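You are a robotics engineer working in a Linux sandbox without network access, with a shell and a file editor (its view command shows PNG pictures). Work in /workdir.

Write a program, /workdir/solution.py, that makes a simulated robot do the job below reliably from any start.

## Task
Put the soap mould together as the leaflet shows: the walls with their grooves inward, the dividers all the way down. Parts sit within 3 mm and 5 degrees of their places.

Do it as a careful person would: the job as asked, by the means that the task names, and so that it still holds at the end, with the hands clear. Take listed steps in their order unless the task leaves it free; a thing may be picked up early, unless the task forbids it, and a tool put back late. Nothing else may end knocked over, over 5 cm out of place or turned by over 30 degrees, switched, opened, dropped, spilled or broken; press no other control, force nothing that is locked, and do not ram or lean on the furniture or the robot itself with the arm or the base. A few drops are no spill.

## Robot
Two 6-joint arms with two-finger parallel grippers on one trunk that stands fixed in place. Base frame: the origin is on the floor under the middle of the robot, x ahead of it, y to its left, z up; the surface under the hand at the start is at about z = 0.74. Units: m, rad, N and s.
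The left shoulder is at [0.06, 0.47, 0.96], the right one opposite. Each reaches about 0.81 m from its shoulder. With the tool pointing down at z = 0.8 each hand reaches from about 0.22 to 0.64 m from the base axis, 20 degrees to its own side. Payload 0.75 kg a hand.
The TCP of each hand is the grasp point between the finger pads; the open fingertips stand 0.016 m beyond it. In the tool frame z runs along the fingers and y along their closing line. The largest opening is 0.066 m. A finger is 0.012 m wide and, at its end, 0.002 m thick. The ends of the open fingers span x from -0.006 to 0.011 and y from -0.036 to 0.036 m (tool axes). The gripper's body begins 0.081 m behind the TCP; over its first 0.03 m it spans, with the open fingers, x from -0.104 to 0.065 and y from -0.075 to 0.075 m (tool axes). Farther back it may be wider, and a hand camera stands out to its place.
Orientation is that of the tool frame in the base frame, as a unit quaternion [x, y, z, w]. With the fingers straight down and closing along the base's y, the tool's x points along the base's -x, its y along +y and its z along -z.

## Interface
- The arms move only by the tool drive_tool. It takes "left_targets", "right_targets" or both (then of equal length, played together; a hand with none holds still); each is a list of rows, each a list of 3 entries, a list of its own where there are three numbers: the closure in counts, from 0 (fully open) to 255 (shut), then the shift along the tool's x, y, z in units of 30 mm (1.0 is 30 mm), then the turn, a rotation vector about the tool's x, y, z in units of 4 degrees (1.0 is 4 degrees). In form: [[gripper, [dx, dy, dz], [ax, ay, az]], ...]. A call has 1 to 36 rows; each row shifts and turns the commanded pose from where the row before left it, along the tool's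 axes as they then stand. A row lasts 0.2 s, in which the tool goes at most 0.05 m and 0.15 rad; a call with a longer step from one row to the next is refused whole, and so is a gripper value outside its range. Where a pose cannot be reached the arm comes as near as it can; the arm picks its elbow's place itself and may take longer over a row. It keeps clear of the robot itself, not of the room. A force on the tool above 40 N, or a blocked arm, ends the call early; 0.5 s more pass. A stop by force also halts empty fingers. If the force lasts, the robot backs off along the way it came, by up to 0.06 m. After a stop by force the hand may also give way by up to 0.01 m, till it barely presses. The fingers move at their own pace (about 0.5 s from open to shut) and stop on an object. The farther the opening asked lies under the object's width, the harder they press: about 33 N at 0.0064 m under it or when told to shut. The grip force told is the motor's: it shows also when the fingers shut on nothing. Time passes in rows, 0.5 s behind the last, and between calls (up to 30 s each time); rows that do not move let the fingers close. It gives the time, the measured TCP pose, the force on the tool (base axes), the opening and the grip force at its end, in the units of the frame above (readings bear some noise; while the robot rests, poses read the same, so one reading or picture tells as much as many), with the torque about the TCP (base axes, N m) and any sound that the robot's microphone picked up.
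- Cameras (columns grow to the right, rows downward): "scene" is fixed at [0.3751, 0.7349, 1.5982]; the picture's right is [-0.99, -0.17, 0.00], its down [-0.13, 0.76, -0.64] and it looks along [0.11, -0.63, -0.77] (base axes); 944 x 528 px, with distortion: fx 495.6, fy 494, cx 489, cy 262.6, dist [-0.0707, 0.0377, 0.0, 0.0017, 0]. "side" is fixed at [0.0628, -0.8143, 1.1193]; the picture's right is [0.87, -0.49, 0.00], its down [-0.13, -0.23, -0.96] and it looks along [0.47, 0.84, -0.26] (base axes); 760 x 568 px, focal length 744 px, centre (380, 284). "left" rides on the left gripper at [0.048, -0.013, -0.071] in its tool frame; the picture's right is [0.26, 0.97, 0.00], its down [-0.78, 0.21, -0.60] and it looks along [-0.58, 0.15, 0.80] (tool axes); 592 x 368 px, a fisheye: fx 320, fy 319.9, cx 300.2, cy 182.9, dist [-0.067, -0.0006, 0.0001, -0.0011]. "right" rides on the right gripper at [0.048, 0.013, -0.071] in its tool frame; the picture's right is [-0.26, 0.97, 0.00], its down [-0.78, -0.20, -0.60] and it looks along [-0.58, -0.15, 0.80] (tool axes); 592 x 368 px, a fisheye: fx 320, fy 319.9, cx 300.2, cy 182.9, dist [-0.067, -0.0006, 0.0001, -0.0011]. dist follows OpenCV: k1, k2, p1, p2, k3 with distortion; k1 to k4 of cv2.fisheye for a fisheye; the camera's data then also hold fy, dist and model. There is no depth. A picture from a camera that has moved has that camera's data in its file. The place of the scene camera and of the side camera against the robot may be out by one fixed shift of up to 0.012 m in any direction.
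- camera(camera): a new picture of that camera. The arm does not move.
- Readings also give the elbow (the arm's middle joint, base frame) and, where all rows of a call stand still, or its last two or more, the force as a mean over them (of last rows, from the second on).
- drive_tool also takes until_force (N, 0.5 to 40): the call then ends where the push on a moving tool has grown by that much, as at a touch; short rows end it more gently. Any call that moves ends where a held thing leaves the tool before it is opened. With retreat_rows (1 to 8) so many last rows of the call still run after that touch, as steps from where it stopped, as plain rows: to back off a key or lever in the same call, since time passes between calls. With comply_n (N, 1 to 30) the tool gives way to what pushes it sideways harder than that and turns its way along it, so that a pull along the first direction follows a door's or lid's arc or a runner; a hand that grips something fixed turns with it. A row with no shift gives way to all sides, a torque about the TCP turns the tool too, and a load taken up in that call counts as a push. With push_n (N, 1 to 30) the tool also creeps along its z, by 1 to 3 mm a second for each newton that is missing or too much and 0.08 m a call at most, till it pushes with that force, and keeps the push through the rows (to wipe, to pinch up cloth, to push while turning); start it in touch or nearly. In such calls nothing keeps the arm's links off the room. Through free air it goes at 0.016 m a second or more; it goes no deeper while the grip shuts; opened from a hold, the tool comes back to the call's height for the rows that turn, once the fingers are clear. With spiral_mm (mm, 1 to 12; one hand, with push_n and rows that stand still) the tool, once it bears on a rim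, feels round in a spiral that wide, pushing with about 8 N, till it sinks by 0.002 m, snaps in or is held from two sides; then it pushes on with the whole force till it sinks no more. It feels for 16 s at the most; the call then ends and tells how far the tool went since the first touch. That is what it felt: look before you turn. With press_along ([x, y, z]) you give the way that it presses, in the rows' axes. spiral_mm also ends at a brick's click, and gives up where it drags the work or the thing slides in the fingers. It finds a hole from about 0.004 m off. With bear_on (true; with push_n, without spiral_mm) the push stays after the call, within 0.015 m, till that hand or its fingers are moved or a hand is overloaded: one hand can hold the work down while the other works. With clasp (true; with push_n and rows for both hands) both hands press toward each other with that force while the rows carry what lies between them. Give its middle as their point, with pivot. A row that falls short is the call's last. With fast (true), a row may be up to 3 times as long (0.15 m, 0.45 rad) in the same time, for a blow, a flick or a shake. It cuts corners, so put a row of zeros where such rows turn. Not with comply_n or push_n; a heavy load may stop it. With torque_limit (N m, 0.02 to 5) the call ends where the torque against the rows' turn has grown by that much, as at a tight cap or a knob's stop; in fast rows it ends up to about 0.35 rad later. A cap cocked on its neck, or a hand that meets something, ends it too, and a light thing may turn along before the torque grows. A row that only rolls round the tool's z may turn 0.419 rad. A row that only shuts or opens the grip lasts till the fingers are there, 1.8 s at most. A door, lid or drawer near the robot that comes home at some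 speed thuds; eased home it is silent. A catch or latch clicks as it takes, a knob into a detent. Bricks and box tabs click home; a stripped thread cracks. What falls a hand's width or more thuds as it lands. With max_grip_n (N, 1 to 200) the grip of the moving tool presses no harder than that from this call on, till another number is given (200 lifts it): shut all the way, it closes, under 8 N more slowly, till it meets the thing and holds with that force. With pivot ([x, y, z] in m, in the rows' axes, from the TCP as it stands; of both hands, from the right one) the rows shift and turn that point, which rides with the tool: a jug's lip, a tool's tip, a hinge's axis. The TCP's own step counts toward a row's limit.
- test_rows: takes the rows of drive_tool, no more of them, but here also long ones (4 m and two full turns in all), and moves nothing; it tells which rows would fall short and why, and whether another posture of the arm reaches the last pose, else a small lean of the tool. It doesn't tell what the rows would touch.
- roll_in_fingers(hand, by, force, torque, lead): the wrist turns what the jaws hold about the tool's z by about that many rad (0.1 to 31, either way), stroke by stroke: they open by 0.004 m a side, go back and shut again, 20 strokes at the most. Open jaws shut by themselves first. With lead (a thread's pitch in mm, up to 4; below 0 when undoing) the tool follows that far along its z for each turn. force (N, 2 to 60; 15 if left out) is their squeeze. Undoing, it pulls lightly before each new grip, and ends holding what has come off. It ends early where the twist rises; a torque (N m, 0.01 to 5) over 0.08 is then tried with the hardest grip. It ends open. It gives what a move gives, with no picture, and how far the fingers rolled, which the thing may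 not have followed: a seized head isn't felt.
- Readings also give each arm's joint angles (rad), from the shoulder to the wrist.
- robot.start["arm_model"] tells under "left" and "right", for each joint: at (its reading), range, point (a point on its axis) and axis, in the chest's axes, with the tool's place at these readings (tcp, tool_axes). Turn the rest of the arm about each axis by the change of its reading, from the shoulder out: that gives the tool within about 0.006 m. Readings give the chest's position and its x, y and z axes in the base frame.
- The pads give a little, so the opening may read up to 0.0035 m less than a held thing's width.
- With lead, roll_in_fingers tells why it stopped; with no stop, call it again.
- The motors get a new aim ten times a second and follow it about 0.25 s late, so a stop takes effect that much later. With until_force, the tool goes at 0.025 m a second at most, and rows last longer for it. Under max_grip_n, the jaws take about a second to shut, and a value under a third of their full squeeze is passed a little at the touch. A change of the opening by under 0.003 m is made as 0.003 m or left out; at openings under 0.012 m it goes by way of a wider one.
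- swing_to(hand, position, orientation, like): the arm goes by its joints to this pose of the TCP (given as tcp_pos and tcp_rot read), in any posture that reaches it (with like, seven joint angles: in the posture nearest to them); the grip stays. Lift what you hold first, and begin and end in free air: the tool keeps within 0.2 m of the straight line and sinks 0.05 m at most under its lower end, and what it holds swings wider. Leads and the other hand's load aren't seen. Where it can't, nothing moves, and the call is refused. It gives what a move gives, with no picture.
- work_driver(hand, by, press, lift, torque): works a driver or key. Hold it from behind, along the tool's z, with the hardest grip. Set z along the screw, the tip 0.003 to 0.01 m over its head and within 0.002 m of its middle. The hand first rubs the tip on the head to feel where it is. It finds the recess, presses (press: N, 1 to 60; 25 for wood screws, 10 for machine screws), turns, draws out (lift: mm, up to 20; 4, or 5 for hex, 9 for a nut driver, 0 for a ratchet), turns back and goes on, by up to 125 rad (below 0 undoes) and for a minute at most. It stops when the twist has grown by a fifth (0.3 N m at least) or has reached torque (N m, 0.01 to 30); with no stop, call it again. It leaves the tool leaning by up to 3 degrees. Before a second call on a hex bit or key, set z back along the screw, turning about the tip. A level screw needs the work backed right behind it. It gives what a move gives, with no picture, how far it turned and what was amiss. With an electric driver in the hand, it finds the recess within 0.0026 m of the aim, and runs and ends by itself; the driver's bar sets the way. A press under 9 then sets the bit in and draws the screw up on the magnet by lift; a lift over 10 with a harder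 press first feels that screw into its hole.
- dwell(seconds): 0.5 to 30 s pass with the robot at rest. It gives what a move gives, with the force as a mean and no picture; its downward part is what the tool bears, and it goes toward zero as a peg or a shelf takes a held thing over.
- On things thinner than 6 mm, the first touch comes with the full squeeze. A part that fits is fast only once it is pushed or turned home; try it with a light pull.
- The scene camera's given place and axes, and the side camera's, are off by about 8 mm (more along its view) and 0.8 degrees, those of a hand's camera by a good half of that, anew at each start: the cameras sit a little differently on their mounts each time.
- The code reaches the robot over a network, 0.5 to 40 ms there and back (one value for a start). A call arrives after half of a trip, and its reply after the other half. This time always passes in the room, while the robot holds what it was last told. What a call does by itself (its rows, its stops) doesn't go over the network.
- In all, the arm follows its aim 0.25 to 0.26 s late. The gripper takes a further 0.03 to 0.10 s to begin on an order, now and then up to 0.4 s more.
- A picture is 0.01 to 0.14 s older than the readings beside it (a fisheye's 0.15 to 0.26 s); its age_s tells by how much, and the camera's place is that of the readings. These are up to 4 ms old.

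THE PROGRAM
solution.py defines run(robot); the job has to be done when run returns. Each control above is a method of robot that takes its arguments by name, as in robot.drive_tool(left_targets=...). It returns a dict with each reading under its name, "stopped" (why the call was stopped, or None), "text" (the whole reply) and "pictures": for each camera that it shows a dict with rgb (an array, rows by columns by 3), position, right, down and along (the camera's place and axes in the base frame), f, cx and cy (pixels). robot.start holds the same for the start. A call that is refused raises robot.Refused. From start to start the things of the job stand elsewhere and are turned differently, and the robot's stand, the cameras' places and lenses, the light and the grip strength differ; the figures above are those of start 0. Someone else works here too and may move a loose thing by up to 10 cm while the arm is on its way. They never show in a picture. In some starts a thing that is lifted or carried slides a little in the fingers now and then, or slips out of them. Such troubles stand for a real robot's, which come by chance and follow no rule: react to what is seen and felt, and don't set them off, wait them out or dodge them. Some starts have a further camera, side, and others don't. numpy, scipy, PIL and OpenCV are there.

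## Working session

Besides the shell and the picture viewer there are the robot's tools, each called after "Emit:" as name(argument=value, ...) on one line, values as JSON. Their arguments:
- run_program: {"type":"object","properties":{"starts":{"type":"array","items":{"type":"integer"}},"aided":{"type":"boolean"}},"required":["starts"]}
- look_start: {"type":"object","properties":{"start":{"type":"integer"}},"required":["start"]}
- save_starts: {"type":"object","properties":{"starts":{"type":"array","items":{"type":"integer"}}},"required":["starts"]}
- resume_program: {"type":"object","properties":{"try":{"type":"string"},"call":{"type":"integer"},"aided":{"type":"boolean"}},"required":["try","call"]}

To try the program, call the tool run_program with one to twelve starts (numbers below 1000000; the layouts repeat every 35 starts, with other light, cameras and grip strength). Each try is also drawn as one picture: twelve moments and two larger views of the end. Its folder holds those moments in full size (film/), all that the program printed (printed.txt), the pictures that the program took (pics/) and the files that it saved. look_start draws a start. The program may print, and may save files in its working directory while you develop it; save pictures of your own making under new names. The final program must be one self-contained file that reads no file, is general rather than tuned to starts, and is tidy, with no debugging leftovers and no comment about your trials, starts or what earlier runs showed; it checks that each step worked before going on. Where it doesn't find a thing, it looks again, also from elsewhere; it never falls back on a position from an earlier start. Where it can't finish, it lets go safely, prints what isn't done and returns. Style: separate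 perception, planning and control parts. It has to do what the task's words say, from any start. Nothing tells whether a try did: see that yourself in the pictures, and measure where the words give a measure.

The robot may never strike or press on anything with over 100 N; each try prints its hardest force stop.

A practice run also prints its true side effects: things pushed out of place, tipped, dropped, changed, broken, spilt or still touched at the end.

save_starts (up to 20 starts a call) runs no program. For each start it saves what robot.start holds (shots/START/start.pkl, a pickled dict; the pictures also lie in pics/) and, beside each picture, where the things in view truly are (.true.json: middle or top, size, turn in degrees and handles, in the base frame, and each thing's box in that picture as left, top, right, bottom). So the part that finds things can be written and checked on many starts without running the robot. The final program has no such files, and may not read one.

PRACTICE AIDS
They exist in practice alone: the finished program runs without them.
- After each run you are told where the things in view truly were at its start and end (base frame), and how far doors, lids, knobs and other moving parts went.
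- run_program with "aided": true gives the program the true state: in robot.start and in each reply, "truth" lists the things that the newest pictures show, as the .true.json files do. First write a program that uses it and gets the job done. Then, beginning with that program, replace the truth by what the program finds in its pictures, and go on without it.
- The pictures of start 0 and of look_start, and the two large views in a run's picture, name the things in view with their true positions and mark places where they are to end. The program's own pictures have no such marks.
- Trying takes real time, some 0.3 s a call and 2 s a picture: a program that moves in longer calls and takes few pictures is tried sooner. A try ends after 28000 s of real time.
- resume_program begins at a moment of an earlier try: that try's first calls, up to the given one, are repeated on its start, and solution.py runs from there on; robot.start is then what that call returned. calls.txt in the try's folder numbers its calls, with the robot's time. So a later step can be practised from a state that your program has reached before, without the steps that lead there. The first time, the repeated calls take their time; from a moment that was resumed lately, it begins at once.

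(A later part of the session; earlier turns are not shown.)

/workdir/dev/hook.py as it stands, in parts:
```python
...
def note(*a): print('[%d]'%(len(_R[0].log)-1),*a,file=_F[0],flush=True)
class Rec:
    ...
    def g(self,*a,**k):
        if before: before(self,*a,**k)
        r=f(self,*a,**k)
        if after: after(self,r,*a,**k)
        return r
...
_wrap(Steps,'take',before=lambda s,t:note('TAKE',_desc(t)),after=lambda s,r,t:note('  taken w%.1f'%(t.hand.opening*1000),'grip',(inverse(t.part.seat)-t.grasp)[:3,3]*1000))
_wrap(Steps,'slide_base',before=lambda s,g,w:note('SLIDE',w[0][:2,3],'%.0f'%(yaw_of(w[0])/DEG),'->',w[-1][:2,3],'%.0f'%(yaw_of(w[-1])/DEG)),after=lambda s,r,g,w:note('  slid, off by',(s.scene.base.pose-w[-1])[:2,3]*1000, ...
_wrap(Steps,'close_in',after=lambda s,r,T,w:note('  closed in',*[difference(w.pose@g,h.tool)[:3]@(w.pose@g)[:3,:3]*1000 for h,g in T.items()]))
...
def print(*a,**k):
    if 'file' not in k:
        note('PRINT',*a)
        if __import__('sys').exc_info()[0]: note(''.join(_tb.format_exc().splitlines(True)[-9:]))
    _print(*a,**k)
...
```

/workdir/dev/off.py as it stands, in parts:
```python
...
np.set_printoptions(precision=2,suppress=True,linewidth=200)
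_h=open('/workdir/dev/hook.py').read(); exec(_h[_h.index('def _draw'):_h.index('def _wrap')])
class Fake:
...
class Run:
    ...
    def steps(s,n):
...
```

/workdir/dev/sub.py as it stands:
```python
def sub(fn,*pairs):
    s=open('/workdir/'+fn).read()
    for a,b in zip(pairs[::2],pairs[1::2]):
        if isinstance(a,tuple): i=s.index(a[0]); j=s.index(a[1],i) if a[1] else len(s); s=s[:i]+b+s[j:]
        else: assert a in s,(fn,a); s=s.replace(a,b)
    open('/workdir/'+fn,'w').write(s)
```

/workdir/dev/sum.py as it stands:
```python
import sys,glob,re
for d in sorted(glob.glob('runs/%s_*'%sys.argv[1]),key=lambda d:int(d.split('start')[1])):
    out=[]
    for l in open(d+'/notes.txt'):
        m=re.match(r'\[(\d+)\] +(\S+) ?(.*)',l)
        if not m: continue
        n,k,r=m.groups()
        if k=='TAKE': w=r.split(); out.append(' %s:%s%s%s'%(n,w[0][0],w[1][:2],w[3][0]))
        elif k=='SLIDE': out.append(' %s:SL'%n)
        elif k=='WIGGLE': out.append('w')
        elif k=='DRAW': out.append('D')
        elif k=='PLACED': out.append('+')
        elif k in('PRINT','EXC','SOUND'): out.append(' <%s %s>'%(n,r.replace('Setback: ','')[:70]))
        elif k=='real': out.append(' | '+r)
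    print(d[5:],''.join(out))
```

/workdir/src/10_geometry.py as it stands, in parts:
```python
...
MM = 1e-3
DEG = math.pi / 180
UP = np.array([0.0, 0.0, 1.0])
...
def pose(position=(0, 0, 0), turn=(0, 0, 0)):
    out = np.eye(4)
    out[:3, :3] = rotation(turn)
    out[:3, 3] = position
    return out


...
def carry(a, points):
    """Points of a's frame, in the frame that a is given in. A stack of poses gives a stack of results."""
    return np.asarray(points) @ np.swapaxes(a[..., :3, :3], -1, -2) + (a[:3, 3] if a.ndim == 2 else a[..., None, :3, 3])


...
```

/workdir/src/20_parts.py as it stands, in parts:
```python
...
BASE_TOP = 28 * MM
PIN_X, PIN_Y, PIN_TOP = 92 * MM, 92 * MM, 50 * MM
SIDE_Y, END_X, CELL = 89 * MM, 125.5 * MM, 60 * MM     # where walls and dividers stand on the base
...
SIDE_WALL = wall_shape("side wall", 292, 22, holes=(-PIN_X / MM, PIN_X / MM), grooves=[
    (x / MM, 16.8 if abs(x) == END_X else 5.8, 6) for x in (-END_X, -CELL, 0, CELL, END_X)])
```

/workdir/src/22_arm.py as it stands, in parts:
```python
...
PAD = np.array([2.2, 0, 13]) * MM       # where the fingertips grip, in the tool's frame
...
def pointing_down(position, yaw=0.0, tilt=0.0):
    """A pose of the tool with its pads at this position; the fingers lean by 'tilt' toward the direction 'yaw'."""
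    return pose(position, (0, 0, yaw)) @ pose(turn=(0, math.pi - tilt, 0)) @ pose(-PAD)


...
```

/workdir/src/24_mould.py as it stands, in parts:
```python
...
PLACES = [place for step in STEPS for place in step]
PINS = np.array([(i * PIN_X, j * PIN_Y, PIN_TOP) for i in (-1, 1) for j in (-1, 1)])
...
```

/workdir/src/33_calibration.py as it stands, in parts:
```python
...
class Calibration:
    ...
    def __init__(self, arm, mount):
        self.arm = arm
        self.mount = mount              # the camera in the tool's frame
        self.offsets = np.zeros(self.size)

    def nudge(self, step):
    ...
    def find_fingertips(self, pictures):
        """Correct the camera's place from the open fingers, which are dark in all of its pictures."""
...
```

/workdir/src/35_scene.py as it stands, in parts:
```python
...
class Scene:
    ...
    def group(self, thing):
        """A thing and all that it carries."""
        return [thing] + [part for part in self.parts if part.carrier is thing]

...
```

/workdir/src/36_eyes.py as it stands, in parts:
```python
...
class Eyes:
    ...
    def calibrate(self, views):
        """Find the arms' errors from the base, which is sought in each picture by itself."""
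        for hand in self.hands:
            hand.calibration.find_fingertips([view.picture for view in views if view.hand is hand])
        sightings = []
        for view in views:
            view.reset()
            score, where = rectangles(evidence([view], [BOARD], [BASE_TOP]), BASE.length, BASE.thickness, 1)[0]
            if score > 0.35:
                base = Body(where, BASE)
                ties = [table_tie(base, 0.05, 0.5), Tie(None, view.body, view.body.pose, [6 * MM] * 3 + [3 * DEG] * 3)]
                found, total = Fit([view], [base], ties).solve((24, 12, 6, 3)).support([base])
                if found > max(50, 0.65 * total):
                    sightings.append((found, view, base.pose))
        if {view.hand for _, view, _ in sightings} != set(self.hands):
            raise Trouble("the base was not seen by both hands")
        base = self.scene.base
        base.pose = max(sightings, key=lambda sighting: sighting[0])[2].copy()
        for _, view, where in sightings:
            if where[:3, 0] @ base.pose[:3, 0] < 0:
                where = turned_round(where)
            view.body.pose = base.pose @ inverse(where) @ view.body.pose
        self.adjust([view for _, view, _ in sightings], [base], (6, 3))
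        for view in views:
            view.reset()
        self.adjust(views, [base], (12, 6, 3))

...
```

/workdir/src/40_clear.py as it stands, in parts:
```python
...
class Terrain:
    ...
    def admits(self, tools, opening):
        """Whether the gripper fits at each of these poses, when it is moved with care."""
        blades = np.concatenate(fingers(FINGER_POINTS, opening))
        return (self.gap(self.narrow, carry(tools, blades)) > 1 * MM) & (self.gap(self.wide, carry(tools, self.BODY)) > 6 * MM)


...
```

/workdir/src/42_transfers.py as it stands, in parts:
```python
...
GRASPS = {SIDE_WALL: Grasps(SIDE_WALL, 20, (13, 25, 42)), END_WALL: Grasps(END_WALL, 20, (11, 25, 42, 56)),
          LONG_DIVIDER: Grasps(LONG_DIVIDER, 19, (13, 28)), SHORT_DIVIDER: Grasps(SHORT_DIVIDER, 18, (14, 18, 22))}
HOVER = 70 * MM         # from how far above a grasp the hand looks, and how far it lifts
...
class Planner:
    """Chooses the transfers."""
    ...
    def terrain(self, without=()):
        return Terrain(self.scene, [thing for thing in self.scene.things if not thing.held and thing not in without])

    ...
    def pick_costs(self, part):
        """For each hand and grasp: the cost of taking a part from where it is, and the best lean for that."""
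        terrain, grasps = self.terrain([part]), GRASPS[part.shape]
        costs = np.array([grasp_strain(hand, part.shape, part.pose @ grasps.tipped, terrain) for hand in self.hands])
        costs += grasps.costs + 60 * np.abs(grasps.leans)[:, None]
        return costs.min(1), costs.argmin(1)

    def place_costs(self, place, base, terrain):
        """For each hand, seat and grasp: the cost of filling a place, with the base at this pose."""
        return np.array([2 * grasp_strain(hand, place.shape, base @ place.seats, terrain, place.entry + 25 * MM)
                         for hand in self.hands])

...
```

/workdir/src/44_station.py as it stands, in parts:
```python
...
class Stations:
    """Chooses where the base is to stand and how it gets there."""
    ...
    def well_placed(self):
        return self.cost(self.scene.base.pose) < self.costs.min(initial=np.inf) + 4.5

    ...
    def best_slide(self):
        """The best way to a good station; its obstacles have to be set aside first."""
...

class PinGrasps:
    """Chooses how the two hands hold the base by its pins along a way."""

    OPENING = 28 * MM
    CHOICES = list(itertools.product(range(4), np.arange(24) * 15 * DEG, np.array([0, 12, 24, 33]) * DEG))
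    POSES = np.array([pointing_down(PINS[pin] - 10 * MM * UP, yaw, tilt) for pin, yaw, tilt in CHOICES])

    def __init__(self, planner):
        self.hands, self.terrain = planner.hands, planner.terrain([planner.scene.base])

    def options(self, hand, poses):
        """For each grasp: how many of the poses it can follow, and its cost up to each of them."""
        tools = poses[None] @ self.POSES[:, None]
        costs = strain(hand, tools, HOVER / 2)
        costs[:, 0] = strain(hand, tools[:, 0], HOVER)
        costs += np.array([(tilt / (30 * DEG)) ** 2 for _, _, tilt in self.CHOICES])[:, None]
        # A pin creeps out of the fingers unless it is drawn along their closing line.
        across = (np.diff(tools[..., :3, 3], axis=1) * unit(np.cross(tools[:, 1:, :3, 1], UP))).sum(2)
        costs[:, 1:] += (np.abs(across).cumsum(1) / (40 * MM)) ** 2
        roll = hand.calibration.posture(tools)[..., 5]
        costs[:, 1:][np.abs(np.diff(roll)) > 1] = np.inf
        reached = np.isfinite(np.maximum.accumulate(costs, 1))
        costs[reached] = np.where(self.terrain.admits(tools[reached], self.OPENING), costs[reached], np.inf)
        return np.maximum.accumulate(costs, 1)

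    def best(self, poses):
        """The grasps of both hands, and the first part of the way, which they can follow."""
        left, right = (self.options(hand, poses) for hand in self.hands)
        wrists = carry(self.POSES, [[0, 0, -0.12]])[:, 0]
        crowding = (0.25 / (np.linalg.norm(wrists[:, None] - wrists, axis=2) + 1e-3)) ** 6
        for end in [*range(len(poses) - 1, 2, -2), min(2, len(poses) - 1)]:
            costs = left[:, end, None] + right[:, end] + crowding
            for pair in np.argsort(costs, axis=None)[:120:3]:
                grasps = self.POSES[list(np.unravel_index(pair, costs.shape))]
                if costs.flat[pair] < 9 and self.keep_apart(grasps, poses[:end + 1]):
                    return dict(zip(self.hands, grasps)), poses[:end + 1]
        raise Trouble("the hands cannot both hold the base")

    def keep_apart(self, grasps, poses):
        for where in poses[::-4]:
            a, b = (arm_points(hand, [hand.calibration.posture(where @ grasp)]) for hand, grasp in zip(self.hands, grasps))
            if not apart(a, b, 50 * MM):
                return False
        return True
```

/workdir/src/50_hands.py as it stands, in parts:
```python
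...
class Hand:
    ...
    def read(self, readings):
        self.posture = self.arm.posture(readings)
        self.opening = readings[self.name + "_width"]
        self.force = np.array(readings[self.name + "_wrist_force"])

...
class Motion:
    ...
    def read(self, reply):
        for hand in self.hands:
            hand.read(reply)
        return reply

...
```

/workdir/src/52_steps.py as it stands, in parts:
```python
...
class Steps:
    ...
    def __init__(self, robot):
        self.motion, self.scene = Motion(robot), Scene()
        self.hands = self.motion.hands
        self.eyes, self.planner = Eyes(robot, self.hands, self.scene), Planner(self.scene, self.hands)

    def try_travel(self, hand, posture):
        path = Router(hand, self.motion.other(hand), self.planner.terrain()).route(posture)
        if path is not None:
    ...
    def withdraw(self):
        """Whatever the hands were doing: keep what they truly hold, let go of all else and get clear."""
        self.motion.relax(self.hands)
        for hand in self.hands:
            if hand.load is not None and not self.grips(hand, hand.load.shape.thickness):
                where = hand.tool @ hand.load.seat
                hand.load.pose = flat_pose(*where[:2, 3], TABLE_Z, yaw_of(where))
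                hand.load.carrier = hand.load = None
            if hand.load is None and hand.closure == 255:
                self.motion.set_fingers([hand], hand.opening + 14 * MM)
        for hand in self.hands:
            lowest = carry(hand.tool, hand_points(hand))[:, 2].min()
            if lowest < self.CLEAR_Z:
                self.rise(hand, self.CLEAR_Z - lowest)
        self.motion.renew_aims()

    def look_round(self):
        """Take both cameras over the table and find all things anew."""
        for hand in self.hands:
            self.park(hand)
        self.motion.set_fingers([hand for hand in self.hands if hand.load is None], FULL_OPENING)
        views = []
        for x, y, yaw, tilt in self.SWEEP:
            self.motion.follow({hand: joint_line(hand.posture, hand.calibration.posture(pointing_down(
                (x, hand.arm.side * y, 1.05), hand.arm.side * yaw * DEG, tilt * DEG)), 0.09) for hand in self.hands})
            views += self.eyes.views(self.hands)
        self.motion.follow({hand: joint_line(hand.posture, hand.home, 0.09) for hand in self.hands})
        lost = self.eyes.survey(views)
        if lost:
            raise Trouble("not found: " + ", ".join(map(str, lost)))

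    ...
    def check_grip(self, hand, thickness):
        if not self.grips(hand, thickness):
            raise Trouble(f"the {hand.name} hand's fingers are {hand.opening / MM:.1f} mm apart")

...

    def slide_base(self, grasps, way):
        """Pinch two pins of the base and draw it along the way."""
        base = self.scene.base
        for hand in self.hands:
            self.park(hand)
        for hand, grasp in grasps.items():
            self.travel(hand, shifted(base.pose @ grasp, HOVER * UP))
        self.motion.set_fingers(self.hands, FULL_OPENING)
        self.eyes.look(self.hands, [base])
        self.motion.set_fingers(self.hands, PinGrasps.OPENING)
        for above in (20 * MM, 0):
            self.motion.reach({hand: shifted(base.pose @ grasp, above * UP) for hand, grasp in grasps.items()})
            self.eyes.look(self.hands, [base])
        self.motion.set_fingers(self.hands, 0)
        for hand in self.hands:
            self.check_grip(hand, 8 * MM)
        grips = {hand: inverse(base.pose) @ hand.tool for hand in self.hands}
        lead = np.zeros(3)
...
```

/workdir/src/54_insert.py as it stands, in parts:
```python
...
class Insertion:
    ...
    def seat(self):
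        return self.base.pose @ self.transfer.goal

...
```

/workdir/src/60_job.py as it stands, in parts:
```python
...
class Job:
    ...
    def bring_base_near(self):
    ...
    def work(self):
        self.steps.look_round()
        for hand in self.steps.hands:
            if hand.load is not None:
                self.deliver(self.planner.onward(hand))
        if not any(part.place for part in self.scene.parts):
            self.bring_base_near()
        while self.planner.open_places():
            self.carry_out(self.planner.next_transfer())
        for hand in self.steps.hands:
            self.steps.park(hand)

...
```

```bash
cd /workdir; python3 - <<'EOF'
exec(open('/workdir/dev/off.py').read())
r=Run('017_start7'); n=max(r.S); st=r.steps(n); sc=st.scene
for p in sc.parts[5:]:
    c=st.planner.pick_costs(p)[0]
    for h in range(2):
        k=c[h].argmin(); g=GRASPS[p.shape].poses[k]; print('pick',h,'%.1f'%c[h].min(),np.isfinite(c[h]).sum(),carry(g,PAD)*1000,'%.0f'%(math.asin(g[0,2])/DEG))
for p,pl in zip(sc.parts[5:],PLACES[5:]): p.place=pl; p.carrier=sc.base; p.seat=pl.seats[0]; p.pose=sc.base.pose@p.seat
for pl in PLACES[5:]:
    part=[p for p in sc.parts if p.place is pl][0]
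    c=st.planner.place_costs(pl,sc.base.pose,st.planner.terrain([part]))+GRASPS[pl.shape].costs
    for h in range(2):
        k=np.unravel_index(c[h].argmin(),c[h].shape); g=GRASPS[pl.shape].poses[k[1]]
        print(pl.shape.name,h,'%.1f'%c[h].min(),np.isfinite(c[h]).sum(),carry(g,PAD)*1000,'%.0f'%(math.asin(g[0,2])/DEG))
EOF
```

```text
pick 0 inf 0 [-14.    0.   43.5] -30
pick 1 0.8 168 [-14.    0.   43.5] 0
pick 0 inf 0 [-14.    0.   43.5] -30
pick 1 0.7 168 [-14.    0.   43.5] 0
pick 0 inf 0 [-14.    0.   43.5] -30
pick 1 0.7 168 [-14.    0.   43.5] 0
short divider 0 1.8 156 [18.   0.  43.5] -5
short divider 1 2.4 100 [-14.    0.   43.5] 15
short divider 0 1.6 190 [18.   0.  43.5] -0
short divider 1 2.0 110 [-18.    0.   43.5] 5
short divider 0 1.2 256 [14.   0.  43.5] -0
short divider 1 1.7 156 [14.   0.  43.5] 5
```

```bash
cd /workdir; python3 - <<'EOF'
exec(open('/workdir/dev/sub.py').read())
sub('src/42_transfers.py','(14, 18, 22)','(19, 23)')
sub('src/44_station.py',
('class PinGrasps:','    def options('),'''class Handles:
    """Chooses how the two hands hold the base along a way: by its pins, or by the side walls that sit on them."""

    def __init__(self, planner):
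        scene = planner.scene
        self.hands, self.terrain = planner.hands, planner.terrain(scene.group(scene.base))
        walls = [part for part in scene.group(scene.base) if part.shape is SIDE_WALL]
        tilts, choices = np.array([0, 12, 24, 33]) * DEG, []
        for pin in PINS:
            if not any(wall.seat[1, 3] * pin[1] > 0 for wall in walls):
                choices += [(pointing_down(pin - 10 * MM * UP, yaw, tilt), PIN_WIDTH, tilt)
                            for yaw, tilt in itertools.product(np.arange(24) * 15 * DEG, tilts)]
        for wall in walls:
            terrain = planner.terrain([wall])
            for x, yaw, tilt in itertools.product((-PIN_X, -CELL / 2, CELL / 2, PIN_X), (0, math.pi), tilts):
                grasp = wall.seat @ pointing_down((x, 0, wall.shape.height - 20 * MM), yaw, tilt)
                if terrain.admits(scene.base.pose @ grasp, wall.shape.thickness + self.PLAY):
                    choices.append((grasp, wall.shape.thickness, tilt))
        self.poses, self.widths, self.tilts = map(np.array, zip(*choices))

''',
'''by the side walls that sit on them."""
''','''by the side walls that sit on them."""

    PLAY = 18 * MM      # how much wider than a handle the fingers are opened
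''',
'self.POSES[:, None]','self.poses[:, None]',
'''np.array([(tilt / (30 * DEG)) ** 2 for _, _, tilt in self.CHOICES])[:, None]''','''(self.tilts[:, None] / (30 * DEG)) ** 2''',
'''(np.abs(across).cumsum(1) / (40 * MM)) ** 2''','''(np.abs(across).cumsum(1) / (5 * self.widths[:, None])) ** 2''',
'self.terrain.admits(tools[reached], self.OPENING)','self.terrain.admits(tools[reached], PIN_WIDTH + self.PLAY)',
'''"""The grasps of both hands, and the first part''','''"""For both hands the grasp and its handle's width, and the first part''',
'carry(self.POSES,','carry(self.poses,',
'''                grasps = self.POSES[list(np.unravel_index(pair, costs.shape))]
                if costs.flat[pair] < 9 and self.keep_apart(grasps, poses[:end + 1]):
                    return dict(zip(self.hands, grasps)), poses[:end + 1]''',
'''                chosen = list(np.unravel_index(pair, costs.shape))
                if costs.flat[pair] < 9 and self.keep_apart(self.poses[chosen], poses[:end + 1]):
                    return dict(zip(self.hands, self.poses[chosen])), self.widths[chosen], poses[:end + 1]''')
sub('src/20_parts.py','PIN_X, PIN_Y, PIN_TOP = 92 * MM, 92 * MM, 50 * MM','PIN_X, PIN_Y, PIN_TOP, PIN_WIDTH = 92 * MM, 92 * MM, 50 * MM, 8 * MM')
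sub('src/52_steps.py',
'''    def slide_base(self, grasps, way):
        """Pinch two pins of the base and draw it along the way."""
        base = self.scene.base''','''    def slide_base(self, grasps, widths, way):
        """Pinch two handles of the base and draw it along the way."""
        base, opening = self.scene.base, widths.max() + Handles.PLAY''',
'PinGrasps.OPENING','opening',
'''        for hand in self.hands:
            self.check_grip(hand, 8 * MM)''','''        for hand, width in zip(grasps, widths):
            self.check_grip(hand, width)''',
'''        views = []
        for x, y, yaw, tilt in self.SWEEP:
''','''        views, waver = [], self.random.uniform(-1, 1, 3) * [15 * MM, 15 * MM, 10] * (self.rounds > 0)
        self.rounds += 1
        for x, y, yaw, tilt in np.array(self.SWEEP) + np.r_[waver, 0]:
''',
'''Planner(self.scene, self.hands)

''','''Planner(self.scene, self.hands)
        self.rounds, self.random = 0, np.random.default_rng(0)

''')
sub('src/60_job.py','PinGrasps','Handles',
'''        if not any(part.place for part in self.scene.parts):
            self.bring_base_near()
''','''        self.bring_base_near()
''')
sub('src/36_eyes.py','''            hand.calibration.find_fingertips(''','''            hand.calibration.forget()
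            hand.calibration.find_fingertips(''')
sub('src/33_calibration.py','''        self.arm = arm
        self.mount = mount              # the camera in the tool's frame
        self.offsets = np.zeros(self.size)
''','''        self.arm, self.told_mount = arm, mount
        self.forget()

    def forget(self):
        self.mount = self.told_mount    # the camera in the tool's frame
        self.offsets = np.zeros(self.size)
''')
sub('dev/hook.py',"before=lambda s,g,w:note('SLIDE',","before=lambda s,g,b,w:note('SLIDE',b,","after=lambda s,r,g,w:","after=lambda s,r,g,b,w:")
EOF
dev/build.sh dev/hook.py; python3 - <<'EOF'
exec(open('/workdir/dev/off.py').read())
r=Run('017_start8'); n=max(r.S); st=r.steps(n); sc=st.scene
print(n,sc.base.pose[:2,3],[p.place is not None for p in sc.parts])
S=Stations(st.planner); print(S.well_placed()); sl=S.best_slide(); print(sl.obstacles,sl.poses[-1][:2,3])
g,w,way=Handles(st.planner).best(sl.poses); print([carry(x,PAD)*1000 for x in g.values()],w,len(way),len(sl.poses))
EOF
```

```text
2379 solution.py
210 [ 0.43 -0.01] [True, False, False, False, False, False, False, False]
False
[] [0.35 0.03]
[array([-92.,  89.,  53.]), array([ 92., -92.,  40.])] [0.02 0.01] 10 10
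```

Emit:
run_program(starts=[8,12,19,20,21,22,23,24,25,26,27,28], aided=true)

```text
start 8: the program ran to its end; ended at 729 s after 390 calls; force stops 0; side effects: none; picture: runs/018_start8/film.png
truly, at the start (base frame, m): soap mould base middle [0.53, 0.056, 0.765], turned 4.0 degrees; long side wall middle [0.665, 0.254, 0.762], turned 18.0 degrees; short end wall middle [0.542, 0.472, 0.762], turned -2.0 degrees; long side wall middle [0.547, 0.368, 0.762], turned -180.0 degrees; short end wall middle [0.631, 0.419, 0.762], turned -9.0 degrees; long divider middle [0.467, -0.171, 0.768], turned 1.0 degrees; short divider middle [0.468, -0.217, 0.777], turned 1.0 degrees; short divider middle [0.469, -0.263, 0.777], turned 1.0 degrees; short divider middle [0.47, -0.309, 0.777], turned 1.0 degrees; divider rack middle [0.469, -0.24, 0.754], turned -89.0 degrees
truly, at the end (base frame, m): soap mould base middle [0.35, 0.035, 0.765], turned 1.0 degrees; long side wall middle [0.349, 0.124, 0.79], turned 1.0 degrees; short end wall middle [0.225, 0.033, 0.79], turned 91.0 degrees; long side wall middle [0.351, -0.055, 0.79], turned -180.0 degrees; short end wall middle [0.476, 0.036, 0.79], turned -89.0 degrees; long divider middle [0.35, 0.034, 0.79], turned 1.0 degrees; short divider middle [0.411, 0.034, 0.799], turned 91.0 degrees; short divider middle [0.35, 0.034, 0.799], turned 91.0 degrees; short divider middle [0.29, 0.034, 0.799], turned 91.0 degrees; divider rack middle [0.468, -0.238, 0.754], turned -89.0 degrees

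start 12: the program ran to its end; ended at 230 s after 134 calls; force stops 0; side effects: none; picture: runs/018_start12/film.png
truly, at the start (base frame, m): soap mould base middle [0.479, -0.172, 0.765], turned 178.0 degrees; long side wall middle [0.439, 0.077, 0.762], turned 143.0 degrees; short end wall middle [0.513, 0.25, 0.762], turned 0.0 degrees; long side wall middle [0.602, 0.212, 0.762], turned -180.0 degrees; short end wall middle [0.521, 0.366, 0.762], turned 50.0 degrees; long divider middle [0.478, -0.351, 0.768], turned -13.0 degrees; short divider middle [0.468, -0.396, 0.777], turned -13.0 degrees; short divider middle [0.458, -0.44, 0.777], turned -13.0 degrees; short divider middle [0.448, -0.485, 0.777], turned -13.0 degrees; divider rack middle [0.463, -0.418, 0.754], turned -103.0 degrees
truly, at the end (base frame, m): soap mould base middle [0.573, -0.191, 0.765], turned 175.0 degrees; long side wall middle [0.502, 0.508, 0.762], turned 179.0 degrees; short end wall middle [0.513, 0.25, 0.762], turned 0.0 degrees; long side wall middle [0.602, 0.212, 0.762], turned -180.0 degrees; short end wall middle [0.521, 0.366, 0.762], turned 50.0 degrees; long divider middle [0.478, -0.351, 0.768], turned -13.0 degrees; short divider middle [0.468, -0.396, 0.777], turned -13.0 degrees; short divider middle [0.458, -0.44, 0.777], turned -13.0 degrees; short divider middle [0.448, -0.485, 0.777], turned -13.0 degrees; divider rack middle [0.463, -0.418, 0.754], turned -103.0 degrees; leaflet middle [0.868, -0.06, 0.873], turned -89.0 degrees
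Setback: not found: side wall, side wall, end wall, end wall
Setback: not found: side wall, side wall, end wall, end wall
Setback: the base is not where it was

start 19: the program ran to its end; ended at 857 s after 498 calls; force stops 0; side effects: bars cross is still touched; picture: runs/018_start19/film.png
truly, at the start (base frame, m): soap mould base middle [0.513, -0.042, 0.765], turned -179.0 degrees; long side wall middle [0.456, 0.116, 0.762], turned -7.0 degrees; short end wall middle [0.429, 0.339, 0.762], turned 27.0 degrees; long side wall middle [0.583, 0.252, 0.762], turned -5.0 degrees; short end wall middle [0.704, 0.395, 0.762], turned -9.0 degrees; long divider middle [0.599, -0.256, 0.768], turned 4.0 degrees; short divider middle [0.603, -0.302, 0.777], turned 4.0 degrees; short divider middle [0.606, -0.348, 0.777], turned 4.0 degrees; short divider middle [0.61, -0.394, 0.777], turned 4.0 degrees
truly, at the end (base frame, m): soap mould base middle [0.351, 0.048, 0.765], turned -180.0 degrees; long side wall middle [0.351, -0.041, 0.79], turned -180.0 degrees; short end wall middle [0.226, 0.049, 0.79], turned 90.0 degrees; long side wall middle [0.352, 0.137, 0.79], turned 0.0 degrees; short end wall middle [0.477, 0.05, 0.79], turned -90.0 degrees; long divider middle [0.35, 0.05, 0.79], turned 0.0 degrees; short divider middle [0.314, -0.39, 0.998], turned 29.0 degrees; short divider middle [0.291, 0.049, 0.799], turned 90.0 degrees; short divider middle [0.351, 0.049, 0.799], turned 90.0 degrees; divider rack middle [0.604, -0.326, 0.754], turned -86.0 degrees
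Setback: a move was stopped: stopped in row 8 (right hand): the held thing left the tool; the commanded pose is now the measured one
Setback: the right hand cannot reach along a line
Setback: the right hand cannot bring the short divider anywhere

start 20: the program ran to its end; ended at 848 s after 469 calls; force stops 1, the hardest at 40 N; side effects: none; picture: runs/018_start20/film.png
truly, at the start (base frame, m): soap mould base middle [0.419, -0.091, 0.765], turned 114.0 degrees; long side wall middle [0.591, 0.134, 0.762], turned -177.0 degrees; short end wall middle [0.383, 0.272, 0.762], turned 179.0 degrees; long side wall middle [0.56, 0.209, 0.762], turned -5.0 degrees; short end wall middle [0.417, 0.331, 0.762], turned -16.0 degrees; long divider middle [0.533, -0.329, 0.768], turned 2.0 degrees; short divider middle [0.535, -0.375, 0.777], turned 2.0 degrees; short divider middle [0.537, -0.421, 0.777], turned 2.0 degrees; short divider middle [0.538, -0.467, 0.777], turned 2.0 degrees; divider rack middle [0.536, -0.398, 0.754], turned -88.0 degrees
truly, at the end (base frame, m): soap mould base middle [0.355, 0.043, 0.765], turned 177.0 degrees; long side wall middle [0.35, -0.046, 0.79], turned 177.0 degrees; short end wall middle [0.23, 0.05, 0.79], turned 87.0 degrees; long side wall middle [0.36, 0.132, 0.79], turned -3.0 degrees; short end wall middle [0.481, 0.038, 0.79], turned -93.0 degrees; long divider middle [0.355, 0.044, 0.79], turned -3.0 degrees; short divider middle [0.295, 0.047, 0.799], turned 87.0 degrees; short divider middle [0.415, 0.04, 0.799], turned 87.0 degrees; short divider middle [0.355, 0.043, 0.799], turned 87.0 degrees; divider rack middle [0.535, -0.401, 0.754], turned -87.0 degrees
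Setback: a move was stopped: stopped in row 5 (right hand): the force on the tool passed its limit at 40 N (the readings are from after the stop); the commanded pose is now the measured one

start 21: the program ran to its end; ended at 1222 s after 762 calls; force stops 0; side effects: none; picture: runs/018_start21/film.png
truly, at the start (base frame, m): soap mould base middle [0.525, -0.058, 0.765], turned -169.0 degrees; long side wall middle [0.617, 0.147, 0.762], turned -172.0 degrees; short end wall middle [0.44, 0.356, 0.762], turned 162.0 degrees; long side wall middle [0.478, 0.277, 0.762], turned 179.0 degrees; short end wall middle [0.512, 0.447, 0.762], turned 6.0 degrees; long divider middle [0.576, -0.269, 0.768], turned -10.0 degrees; short divider middle [0.569, -0.314, 0.777], turned -10.0 degrees; short divider middle [0.561, -0.359, 0.777], turned -10.0 degrees; short divider middle [0.554, -0.405, 0.777], turned -10.0 degrees; divider rack middle [0.565, -0.337, 0.754], turned -100.0 degrees
truly, at the end (base frame, m): soap mould base middle [0.348, 0.027, 0.765], turned 179.0 degrees; long side wall middle [0.347, -0.062, 0.79], turned 179.0 degrees; short end wall middle [0.223, 0.031, 0.79], turned 89.0 degrees; long side wall middle [0.35, 0.117, 0.79], turned -1.0 degrees; short end wall middle [0.474, 0.025, 0.79], turned -91.0 degrees; long divider middle [0.348, 0.028, 0.79], turned -1.0 degrees; short divider middle [0.408, 0.027, 0.799], turned -91.0 degrees; short divider middle [0.288, 0.03, 0.799], turned 89.0 degrees; short divider middle [0.348, 0.028, 0.799], turned 89.0 degrees; divider rack middle [0.564, -0.334, 0.754], turned -99.0 degrees
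Setback: the right hand cannot reach along a line
Setback: the short divider does not go in
EXC OverflowError('cannot convert float infinity to integer')

start 22: the program ran to its end; ended at 269 s after 159 calls; force stops 0; side effects: bars base is still touched; picture: runs/018_start22/film.png
truly, at the start (base frame, m): soap mould base middle [0.477, -0.062, 0.765], turned 172.0 degrees; long side wall middle [0.491, 0.171, 0.762], turned 161.0 degrees; short end wall middle [0.414, 0.383, 0.762], turned 155.0 degrees; long side wall middle [0.615, 0.278, 0.762], turned 2.0 degrees; short end wall middle [0.733, 0.352, 0.762], turned 169.0 degrees; long divider middle [0.508, -0.28, 0.768], turned 25.0 degrees; short divider middle [0.528, -0.321, 0.777], turned 25.0 degrees; short divider middle [0.548, -0.363, 0.777], turned 25.0 degrees; short divider middle [0.567, -0.405, 0.777], turned 25.0 degrees; divider rack middle [0.538, -0.342, 0.754], turned -65.0 degrees
truly, at the end (base frame, m): soap mould base middle [0.518, -0.027, 0.765], turned 175.0 degrees; long side wall middle [0.491, 0.171, 0.762], turned 161.0 degrees; short end wall middle [0.414, 0.383, 0.762], turned 155.0 degrees; long side wall middle [0.615, 0.278, 0.762], turned 2.0 degrees; short end wall middle [0.733, 0.352, 0.762], turned 169.0 degrees; long divider middle [0.508, -0.28, 0.768], turned 25.0 degrees; short divider middle [0.528, -0.321, 0.777], turned 25.0 degrees; short divider middle [0.548, -0.363, 0.777], turned 25.0 degrees; short divider middle [0.567, -0.405, 0.777], turned 25.0 degrees; leaflet middle [0.789, -0.123, 0.873], turned -94.0 degrees; divider rack middle [0.538, -0.342, 0.754], turned -65.0 degrees
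Setback: the left hand's fingers are 0.0 mm apart
Setback: the base is not where it was
Setback: the left hand's fingers are 0.0 mm apart

start 23: the program ran to its end; ended at 893 s after 492 calls; force stops 0; side effects: none; picture: runs/018_start23/film.png
truly, at the start (base frame, m): soap mould base middle [0.554, -0.149, 0.765], turned 169.0 degrees; long side wall middle [0.4, 0.061, 0.762], turned 168.0 degrees; short end wall middle [0.467, 0.242, 0.762], turned -166.0 degrees; long side wall middle [0.557, 0.177, 0.762], turned -3.0 degrees; short end wall middle [0.491, 0.375, 0.762], turned -83.0 degrees; long divider middle [0.465, -0.35, 0.768], turned 0.0 degrees; short divider middle [0.465, -0.396, 0.777], turned 0.0 degrees; short divider middle [0.465, -0.442, 0.777], turned 0.0 degrees; short divider middle [0.465, -0.488, 0.777], turned 0.0 degrees; divider rack middle [0.465, -0.419, 0.754], turned -90.0 degrees
truly, at the end (base frame, m): soap mould base middle [0.351, 0.029, 0.765], turned 180.0 degrees; long side wall middle [0.35, -0.06, 0.79], turned 180.0 degrees; short end wall middle [0.225, 0.03, 0.79], turned 90.0 degrees; long side wall middle [0.351, 0.118, 0.79], turned 0.0 degrees; short end wall middle [0.476, 0.027, 0.79], turned -90.0 degrees; long divider middle [0.35, 0.028, 0.79], turned 179.0 degrees; short divider middle [0.291, 0.029, 0.799], turned 90.0 degrees; short divider middle [0.351, 0.029, 0.799], turned -90.0 degrees; short divider middle [0.41, 0.028, 0.799], turned -90.0 degrees; divider rack middle [0.465, -0.418, 0.754], turned -90.0 degrees
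Setback: a move was stopped: stopped in row 3 (left hand): the held thing left the tool; the commanded pose is now the measured one

start 24: the program ran to its end; ended at 800 s after 451 calls; force stops 0; side effects: none; picture: runs/018_start24/film.png
truly, at the start (base frame, m): soap mould base middle [0.44, 0.051, 0.765], turned -174.0 degrees; long side wall middle [0.465, -0.111, 0.762], turned 179.0 degrees; short end wall middle [0.564, 0.36, 0.762], turned 2.0 degrees; long side wall middle [0.644, 0.266, 0.762], turned 173.0 degrees; short end wall middle [0.603, 0.454, 0.762], turned 20.0 degrees; long divider middle [0.475, -0.194, 0.768], turned -21.0 degrees; short divider middle [0.459, -0.237, 0.777], turned -21.0 degrees; short divider middle [0.443, -0.28, 0.777], turned -21.0 degrees; short divider middle [0.427, -0.323, 0.777], turned -21.0 degrees; divider rack middle [0.451, -0.258, 0.754], turned -111.0 degrees
truly, at the end (base frame, m): soap mould base middle [0.349, 0.029, 0.765], turned -179.0 degrees; long side wall middle [0.351, -0.06, 0.79], turned -179.0 degrees; short end wall middle [0.476, 0.032, 0.79], turned -89.0 degrees; long side wall middle [0.348, 0.119, 0.79], turned 1.0 degrees; short end wall middle [0.224, 0.028, 0.79], turned 91.0 degrees; long divider middle [0.35, 0.03, 0.79], turned 1.0 degrees; short divider middle [0.409, 0.031, 0.799], turned 91.0 degrees; short divider middle [0.29, 0.029, 0.799], turned 91.0 degrees; short divider middle [0.35, 0.031, 0.799], turned -89.0 degrees; divider rack middle [0.443, -0.273, 0.754], turned -110.0 degrees
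Setback: a move was stopped: stopped in row 11 (right hand): the held thing left the tool; the commanded pose is now the measured one

start 25: the program ran to its end; ended at 854 s after 468 calls; force stops 0; side effects: none; picture: runs/018_start25/film.png
truly, at the start (base frame, m): soap mould base middle [0.559, -0.043, 0.765], turned -172.0 degrees; long side wall middle [0.63, 0.153, 0.762], turned 1.0 degrees; short end wall middle [0.614, 0.298, 0.762], turned 11.0 degrees; long side wall middle [0.495, 0.245, 0.762], turned -1.0 degrees; short end wall middle [0.355, 0.348, 0.762], turned 162.0 degrees; long divider middle [0.595, -0.247, 0.768], turned -26.0 degrees; short divider middle [0.575, -0.288, 0.777], turned -26.0 degrees; short divider middle [0.555, -0.33, 0.777], turned -26.0 degrees; short divider middle [0.535, -0.371, 0.777], turned -26.0 degrees
truly, at the end (base frame, m): soap mould base middle [0.363, 0.018, 0.765], turned 175.0 degrees; long side wall middle [0.371, 0.106, 0.79], turned -5.0 degrees; short end wall middle [0.489, 0.007, 0.79], turned -95.0 degrees; long side wall middle [0.356, -0.07, 0.79], turned 175.0 degrees; short end wall middle [0.238, 0.029, 0.79], turned 85.0 degrees; long divider middle [0.364, 0.018, 0.79], turned -5.0 degrees; short divider middle [0.424, 0.014, 0.799], turned 85.0 degrees; short divider middle [0.364, 0.019, 0.799], turned 85.0 degrees; short divider middle [0.304, 0.023, 0.799], turned 85.0 degrees; divider rack middle [0.557, -0.317, 0.754], turned -115.0 degrees
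Setback: the base is not where it was

start 26: the program ran to its end; ended at 718 s after 407 calls; force stops 0; side effects: none; picture: runs/018_start26/film.png
truly, at the start (base frame, m): soap mould base middle [0.444, 0.035, 0.765], turned -111.0 degrees; long side wall middle [0.531, 0.281, 0.762], turned 4.0 degrees; short end wall middle [0.375, 0.421, 0.762], turned -30.0 degrees; long side wall middle [0.635, 0.349, 0.762], turned 0.0 degrees; short end wall middle [0.71, 0.427, 0.762], turned -155.0 degrees; long divider middle [0.496, -0.232, 0.768], turned -16.0 degrees; short divider middle [0.483, -0.276, 0.777], turned -16.0 degrees; short divider middle [0.471, -0.32, 0.777], turned -16.0 degrees; short divider middle [0.458, -0.365, 0.777], turned -16.0 degrees; divider rack middle [0.477, -0.298, 0.754], turned -106.0 degrees
truly, at the end (base frame, m): soap mould base middle [0.306, 0.028, 0.765], turned -89.0 degrees; long side wall middle [0.217, 0.027, 0.79], turned 91.0 degrees; short end wall middle [0.303, 0.154, 0.79], turned 1.0 degrees; long side wall middle [0.395, 0.031, 0.79], turned -89.0 degrees; short end wall middle [0.309, -0.097, 0.79], turned -179.0 degrees; long divider middle [0.305, 0.029, 0.79], turned 91.0 degrees; short divider middle [0.304, 0.089, 0.799], turned 1.0 degrees; short divider middle [0.308, -0.031, 0.799], turned 1.0 degrees; short divider middle [0.305, 0.029, 0.799], turned -179.0 degrees; divider rack middle [0.476, -0.298, 0.754], turned -106.0 degrees

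start 27: the program ran to its end; ended at 729 s after 396 calls; force stops 0; side effects: none; picture: runs/018_start27/film.png
truly, at the start (base frame, m): soap mould base middle [0.491, -0.024, 0.765], turned -8.0 degrees; long side wall middle [0.474, 0.272, 0.762], turned 179.0 degrees; short end wall middle [0.658, 0.447, 0.762], turned 169.0 degrees; long side wall middle [0.572, 0.319, 0.762], turned -2.0 degrees; short end wall middle [0.473, 0.535, 0.762], turned -30.0 degrees; long divider middle [0.448, -0.232, 0.768], turned 24.0 degrees; short divider middle [0.467, -0.273, 0.777], turned 24.0 degrees; short divider middle [0.486, -0.315, 0.777], turned 24.0 degrees; short divider middle [0.505, -0.357, 0.777], turned 24.0 degrees; divider rack middle [0.476, -0.294, 0.754], turned -66.0 degrees
truly, at the end (base frame, m): soap mould base middle [0.352, 0.028, 0.765], turned -1.0 degrees; long side wall middle [0.351, -0.061, 0.79], turned 179.0 degrees; short end wall middle [0.227, 0.03, 0.79], turned 89.0 degrees; long side wall middle [0.354, 0.117, 0.79], turned -1.0 degrees; short end wall middle [0.478, 0.026, 0.79], turned -91.0 degrees; long divider middle [0.353, 0.029, 0.79], turned -1.0 degrees; short divider middle [0.412, 0.028, 0.799], turned -91.0 degrees; short divider middle [0.292, 0.029, 0.799], turned 89.0 degrees; short divider middle [0.352, 0.028, 0.799], turned 89.0 degrees; divider rack middle [0.476, -0.295, 0.754], turned -66.0 degrees

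start 28: the program ran to its end; ended at 911 s after 498 calls; force stops 0; side effects: none; picture: runs/018_start28/film.png
truly, at the start (base frame, m): soap mould base middle [0.444, -0.101, 0.765], turned -169.0 degrees; long side wall middle [0.577, 0.287, 0.762], turned 176.0 degrees; short end wall middle [0.551, 0.122, 0.762], turned 147.0 degrees; long side wall middle [0.581, 0.22, 0.762], turned -2.0 degrees; short end wall middle [0.495, 0.432, 0.762], turned 119.0 degrees; long divider middle [0.555, -0.316, 0.768], turned 14.0 degrees; short divider middle [0.566, -0.361, 0.777], turned 14.0 degrees; short divider middle [0.578, -0.405, 0.777], turned 14.0 degrees; short divider middle [0.589, -0.45, 0.777], turned 14.0 degrees; divider rack middle [0.572, -0.383, 0.754], turned -76.0 degrees
truly, at the end (base frame, m): soap mould base middle [0.302, 0.035, 0.765], turned -90.0 degrees; long side wall middle [0.213, 0.035, 0.79], turned 90.0 degrees; short end wall middle [0.302, 0.161, 0.79], turned 0.0 degrees; long side wall middle [0.392, 0.035, 0.79], turned -90.0 degrees; short end wall middle [0.302, -0.091, 0.79], turned 180.0 degrees; long divider middle [0.302, 0.035, 0.79], turned -90.0 degrees; short divider middle [0.303, -0.025, 0.799], turned 0.0 degrees; short divider middle [0.302, 0.035, 0.799], turned 0.0 degrees; short divider middle [0.302, 0.095, 0.799], turned 0.0 degrees; divider rack middle [0.571, -0.383, 0.754], turned -75.0 degrees
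Setback: a move was stopped: stopped in row 4 (right hand): the held thing left the tool; the commanded pose is now the measured one
```

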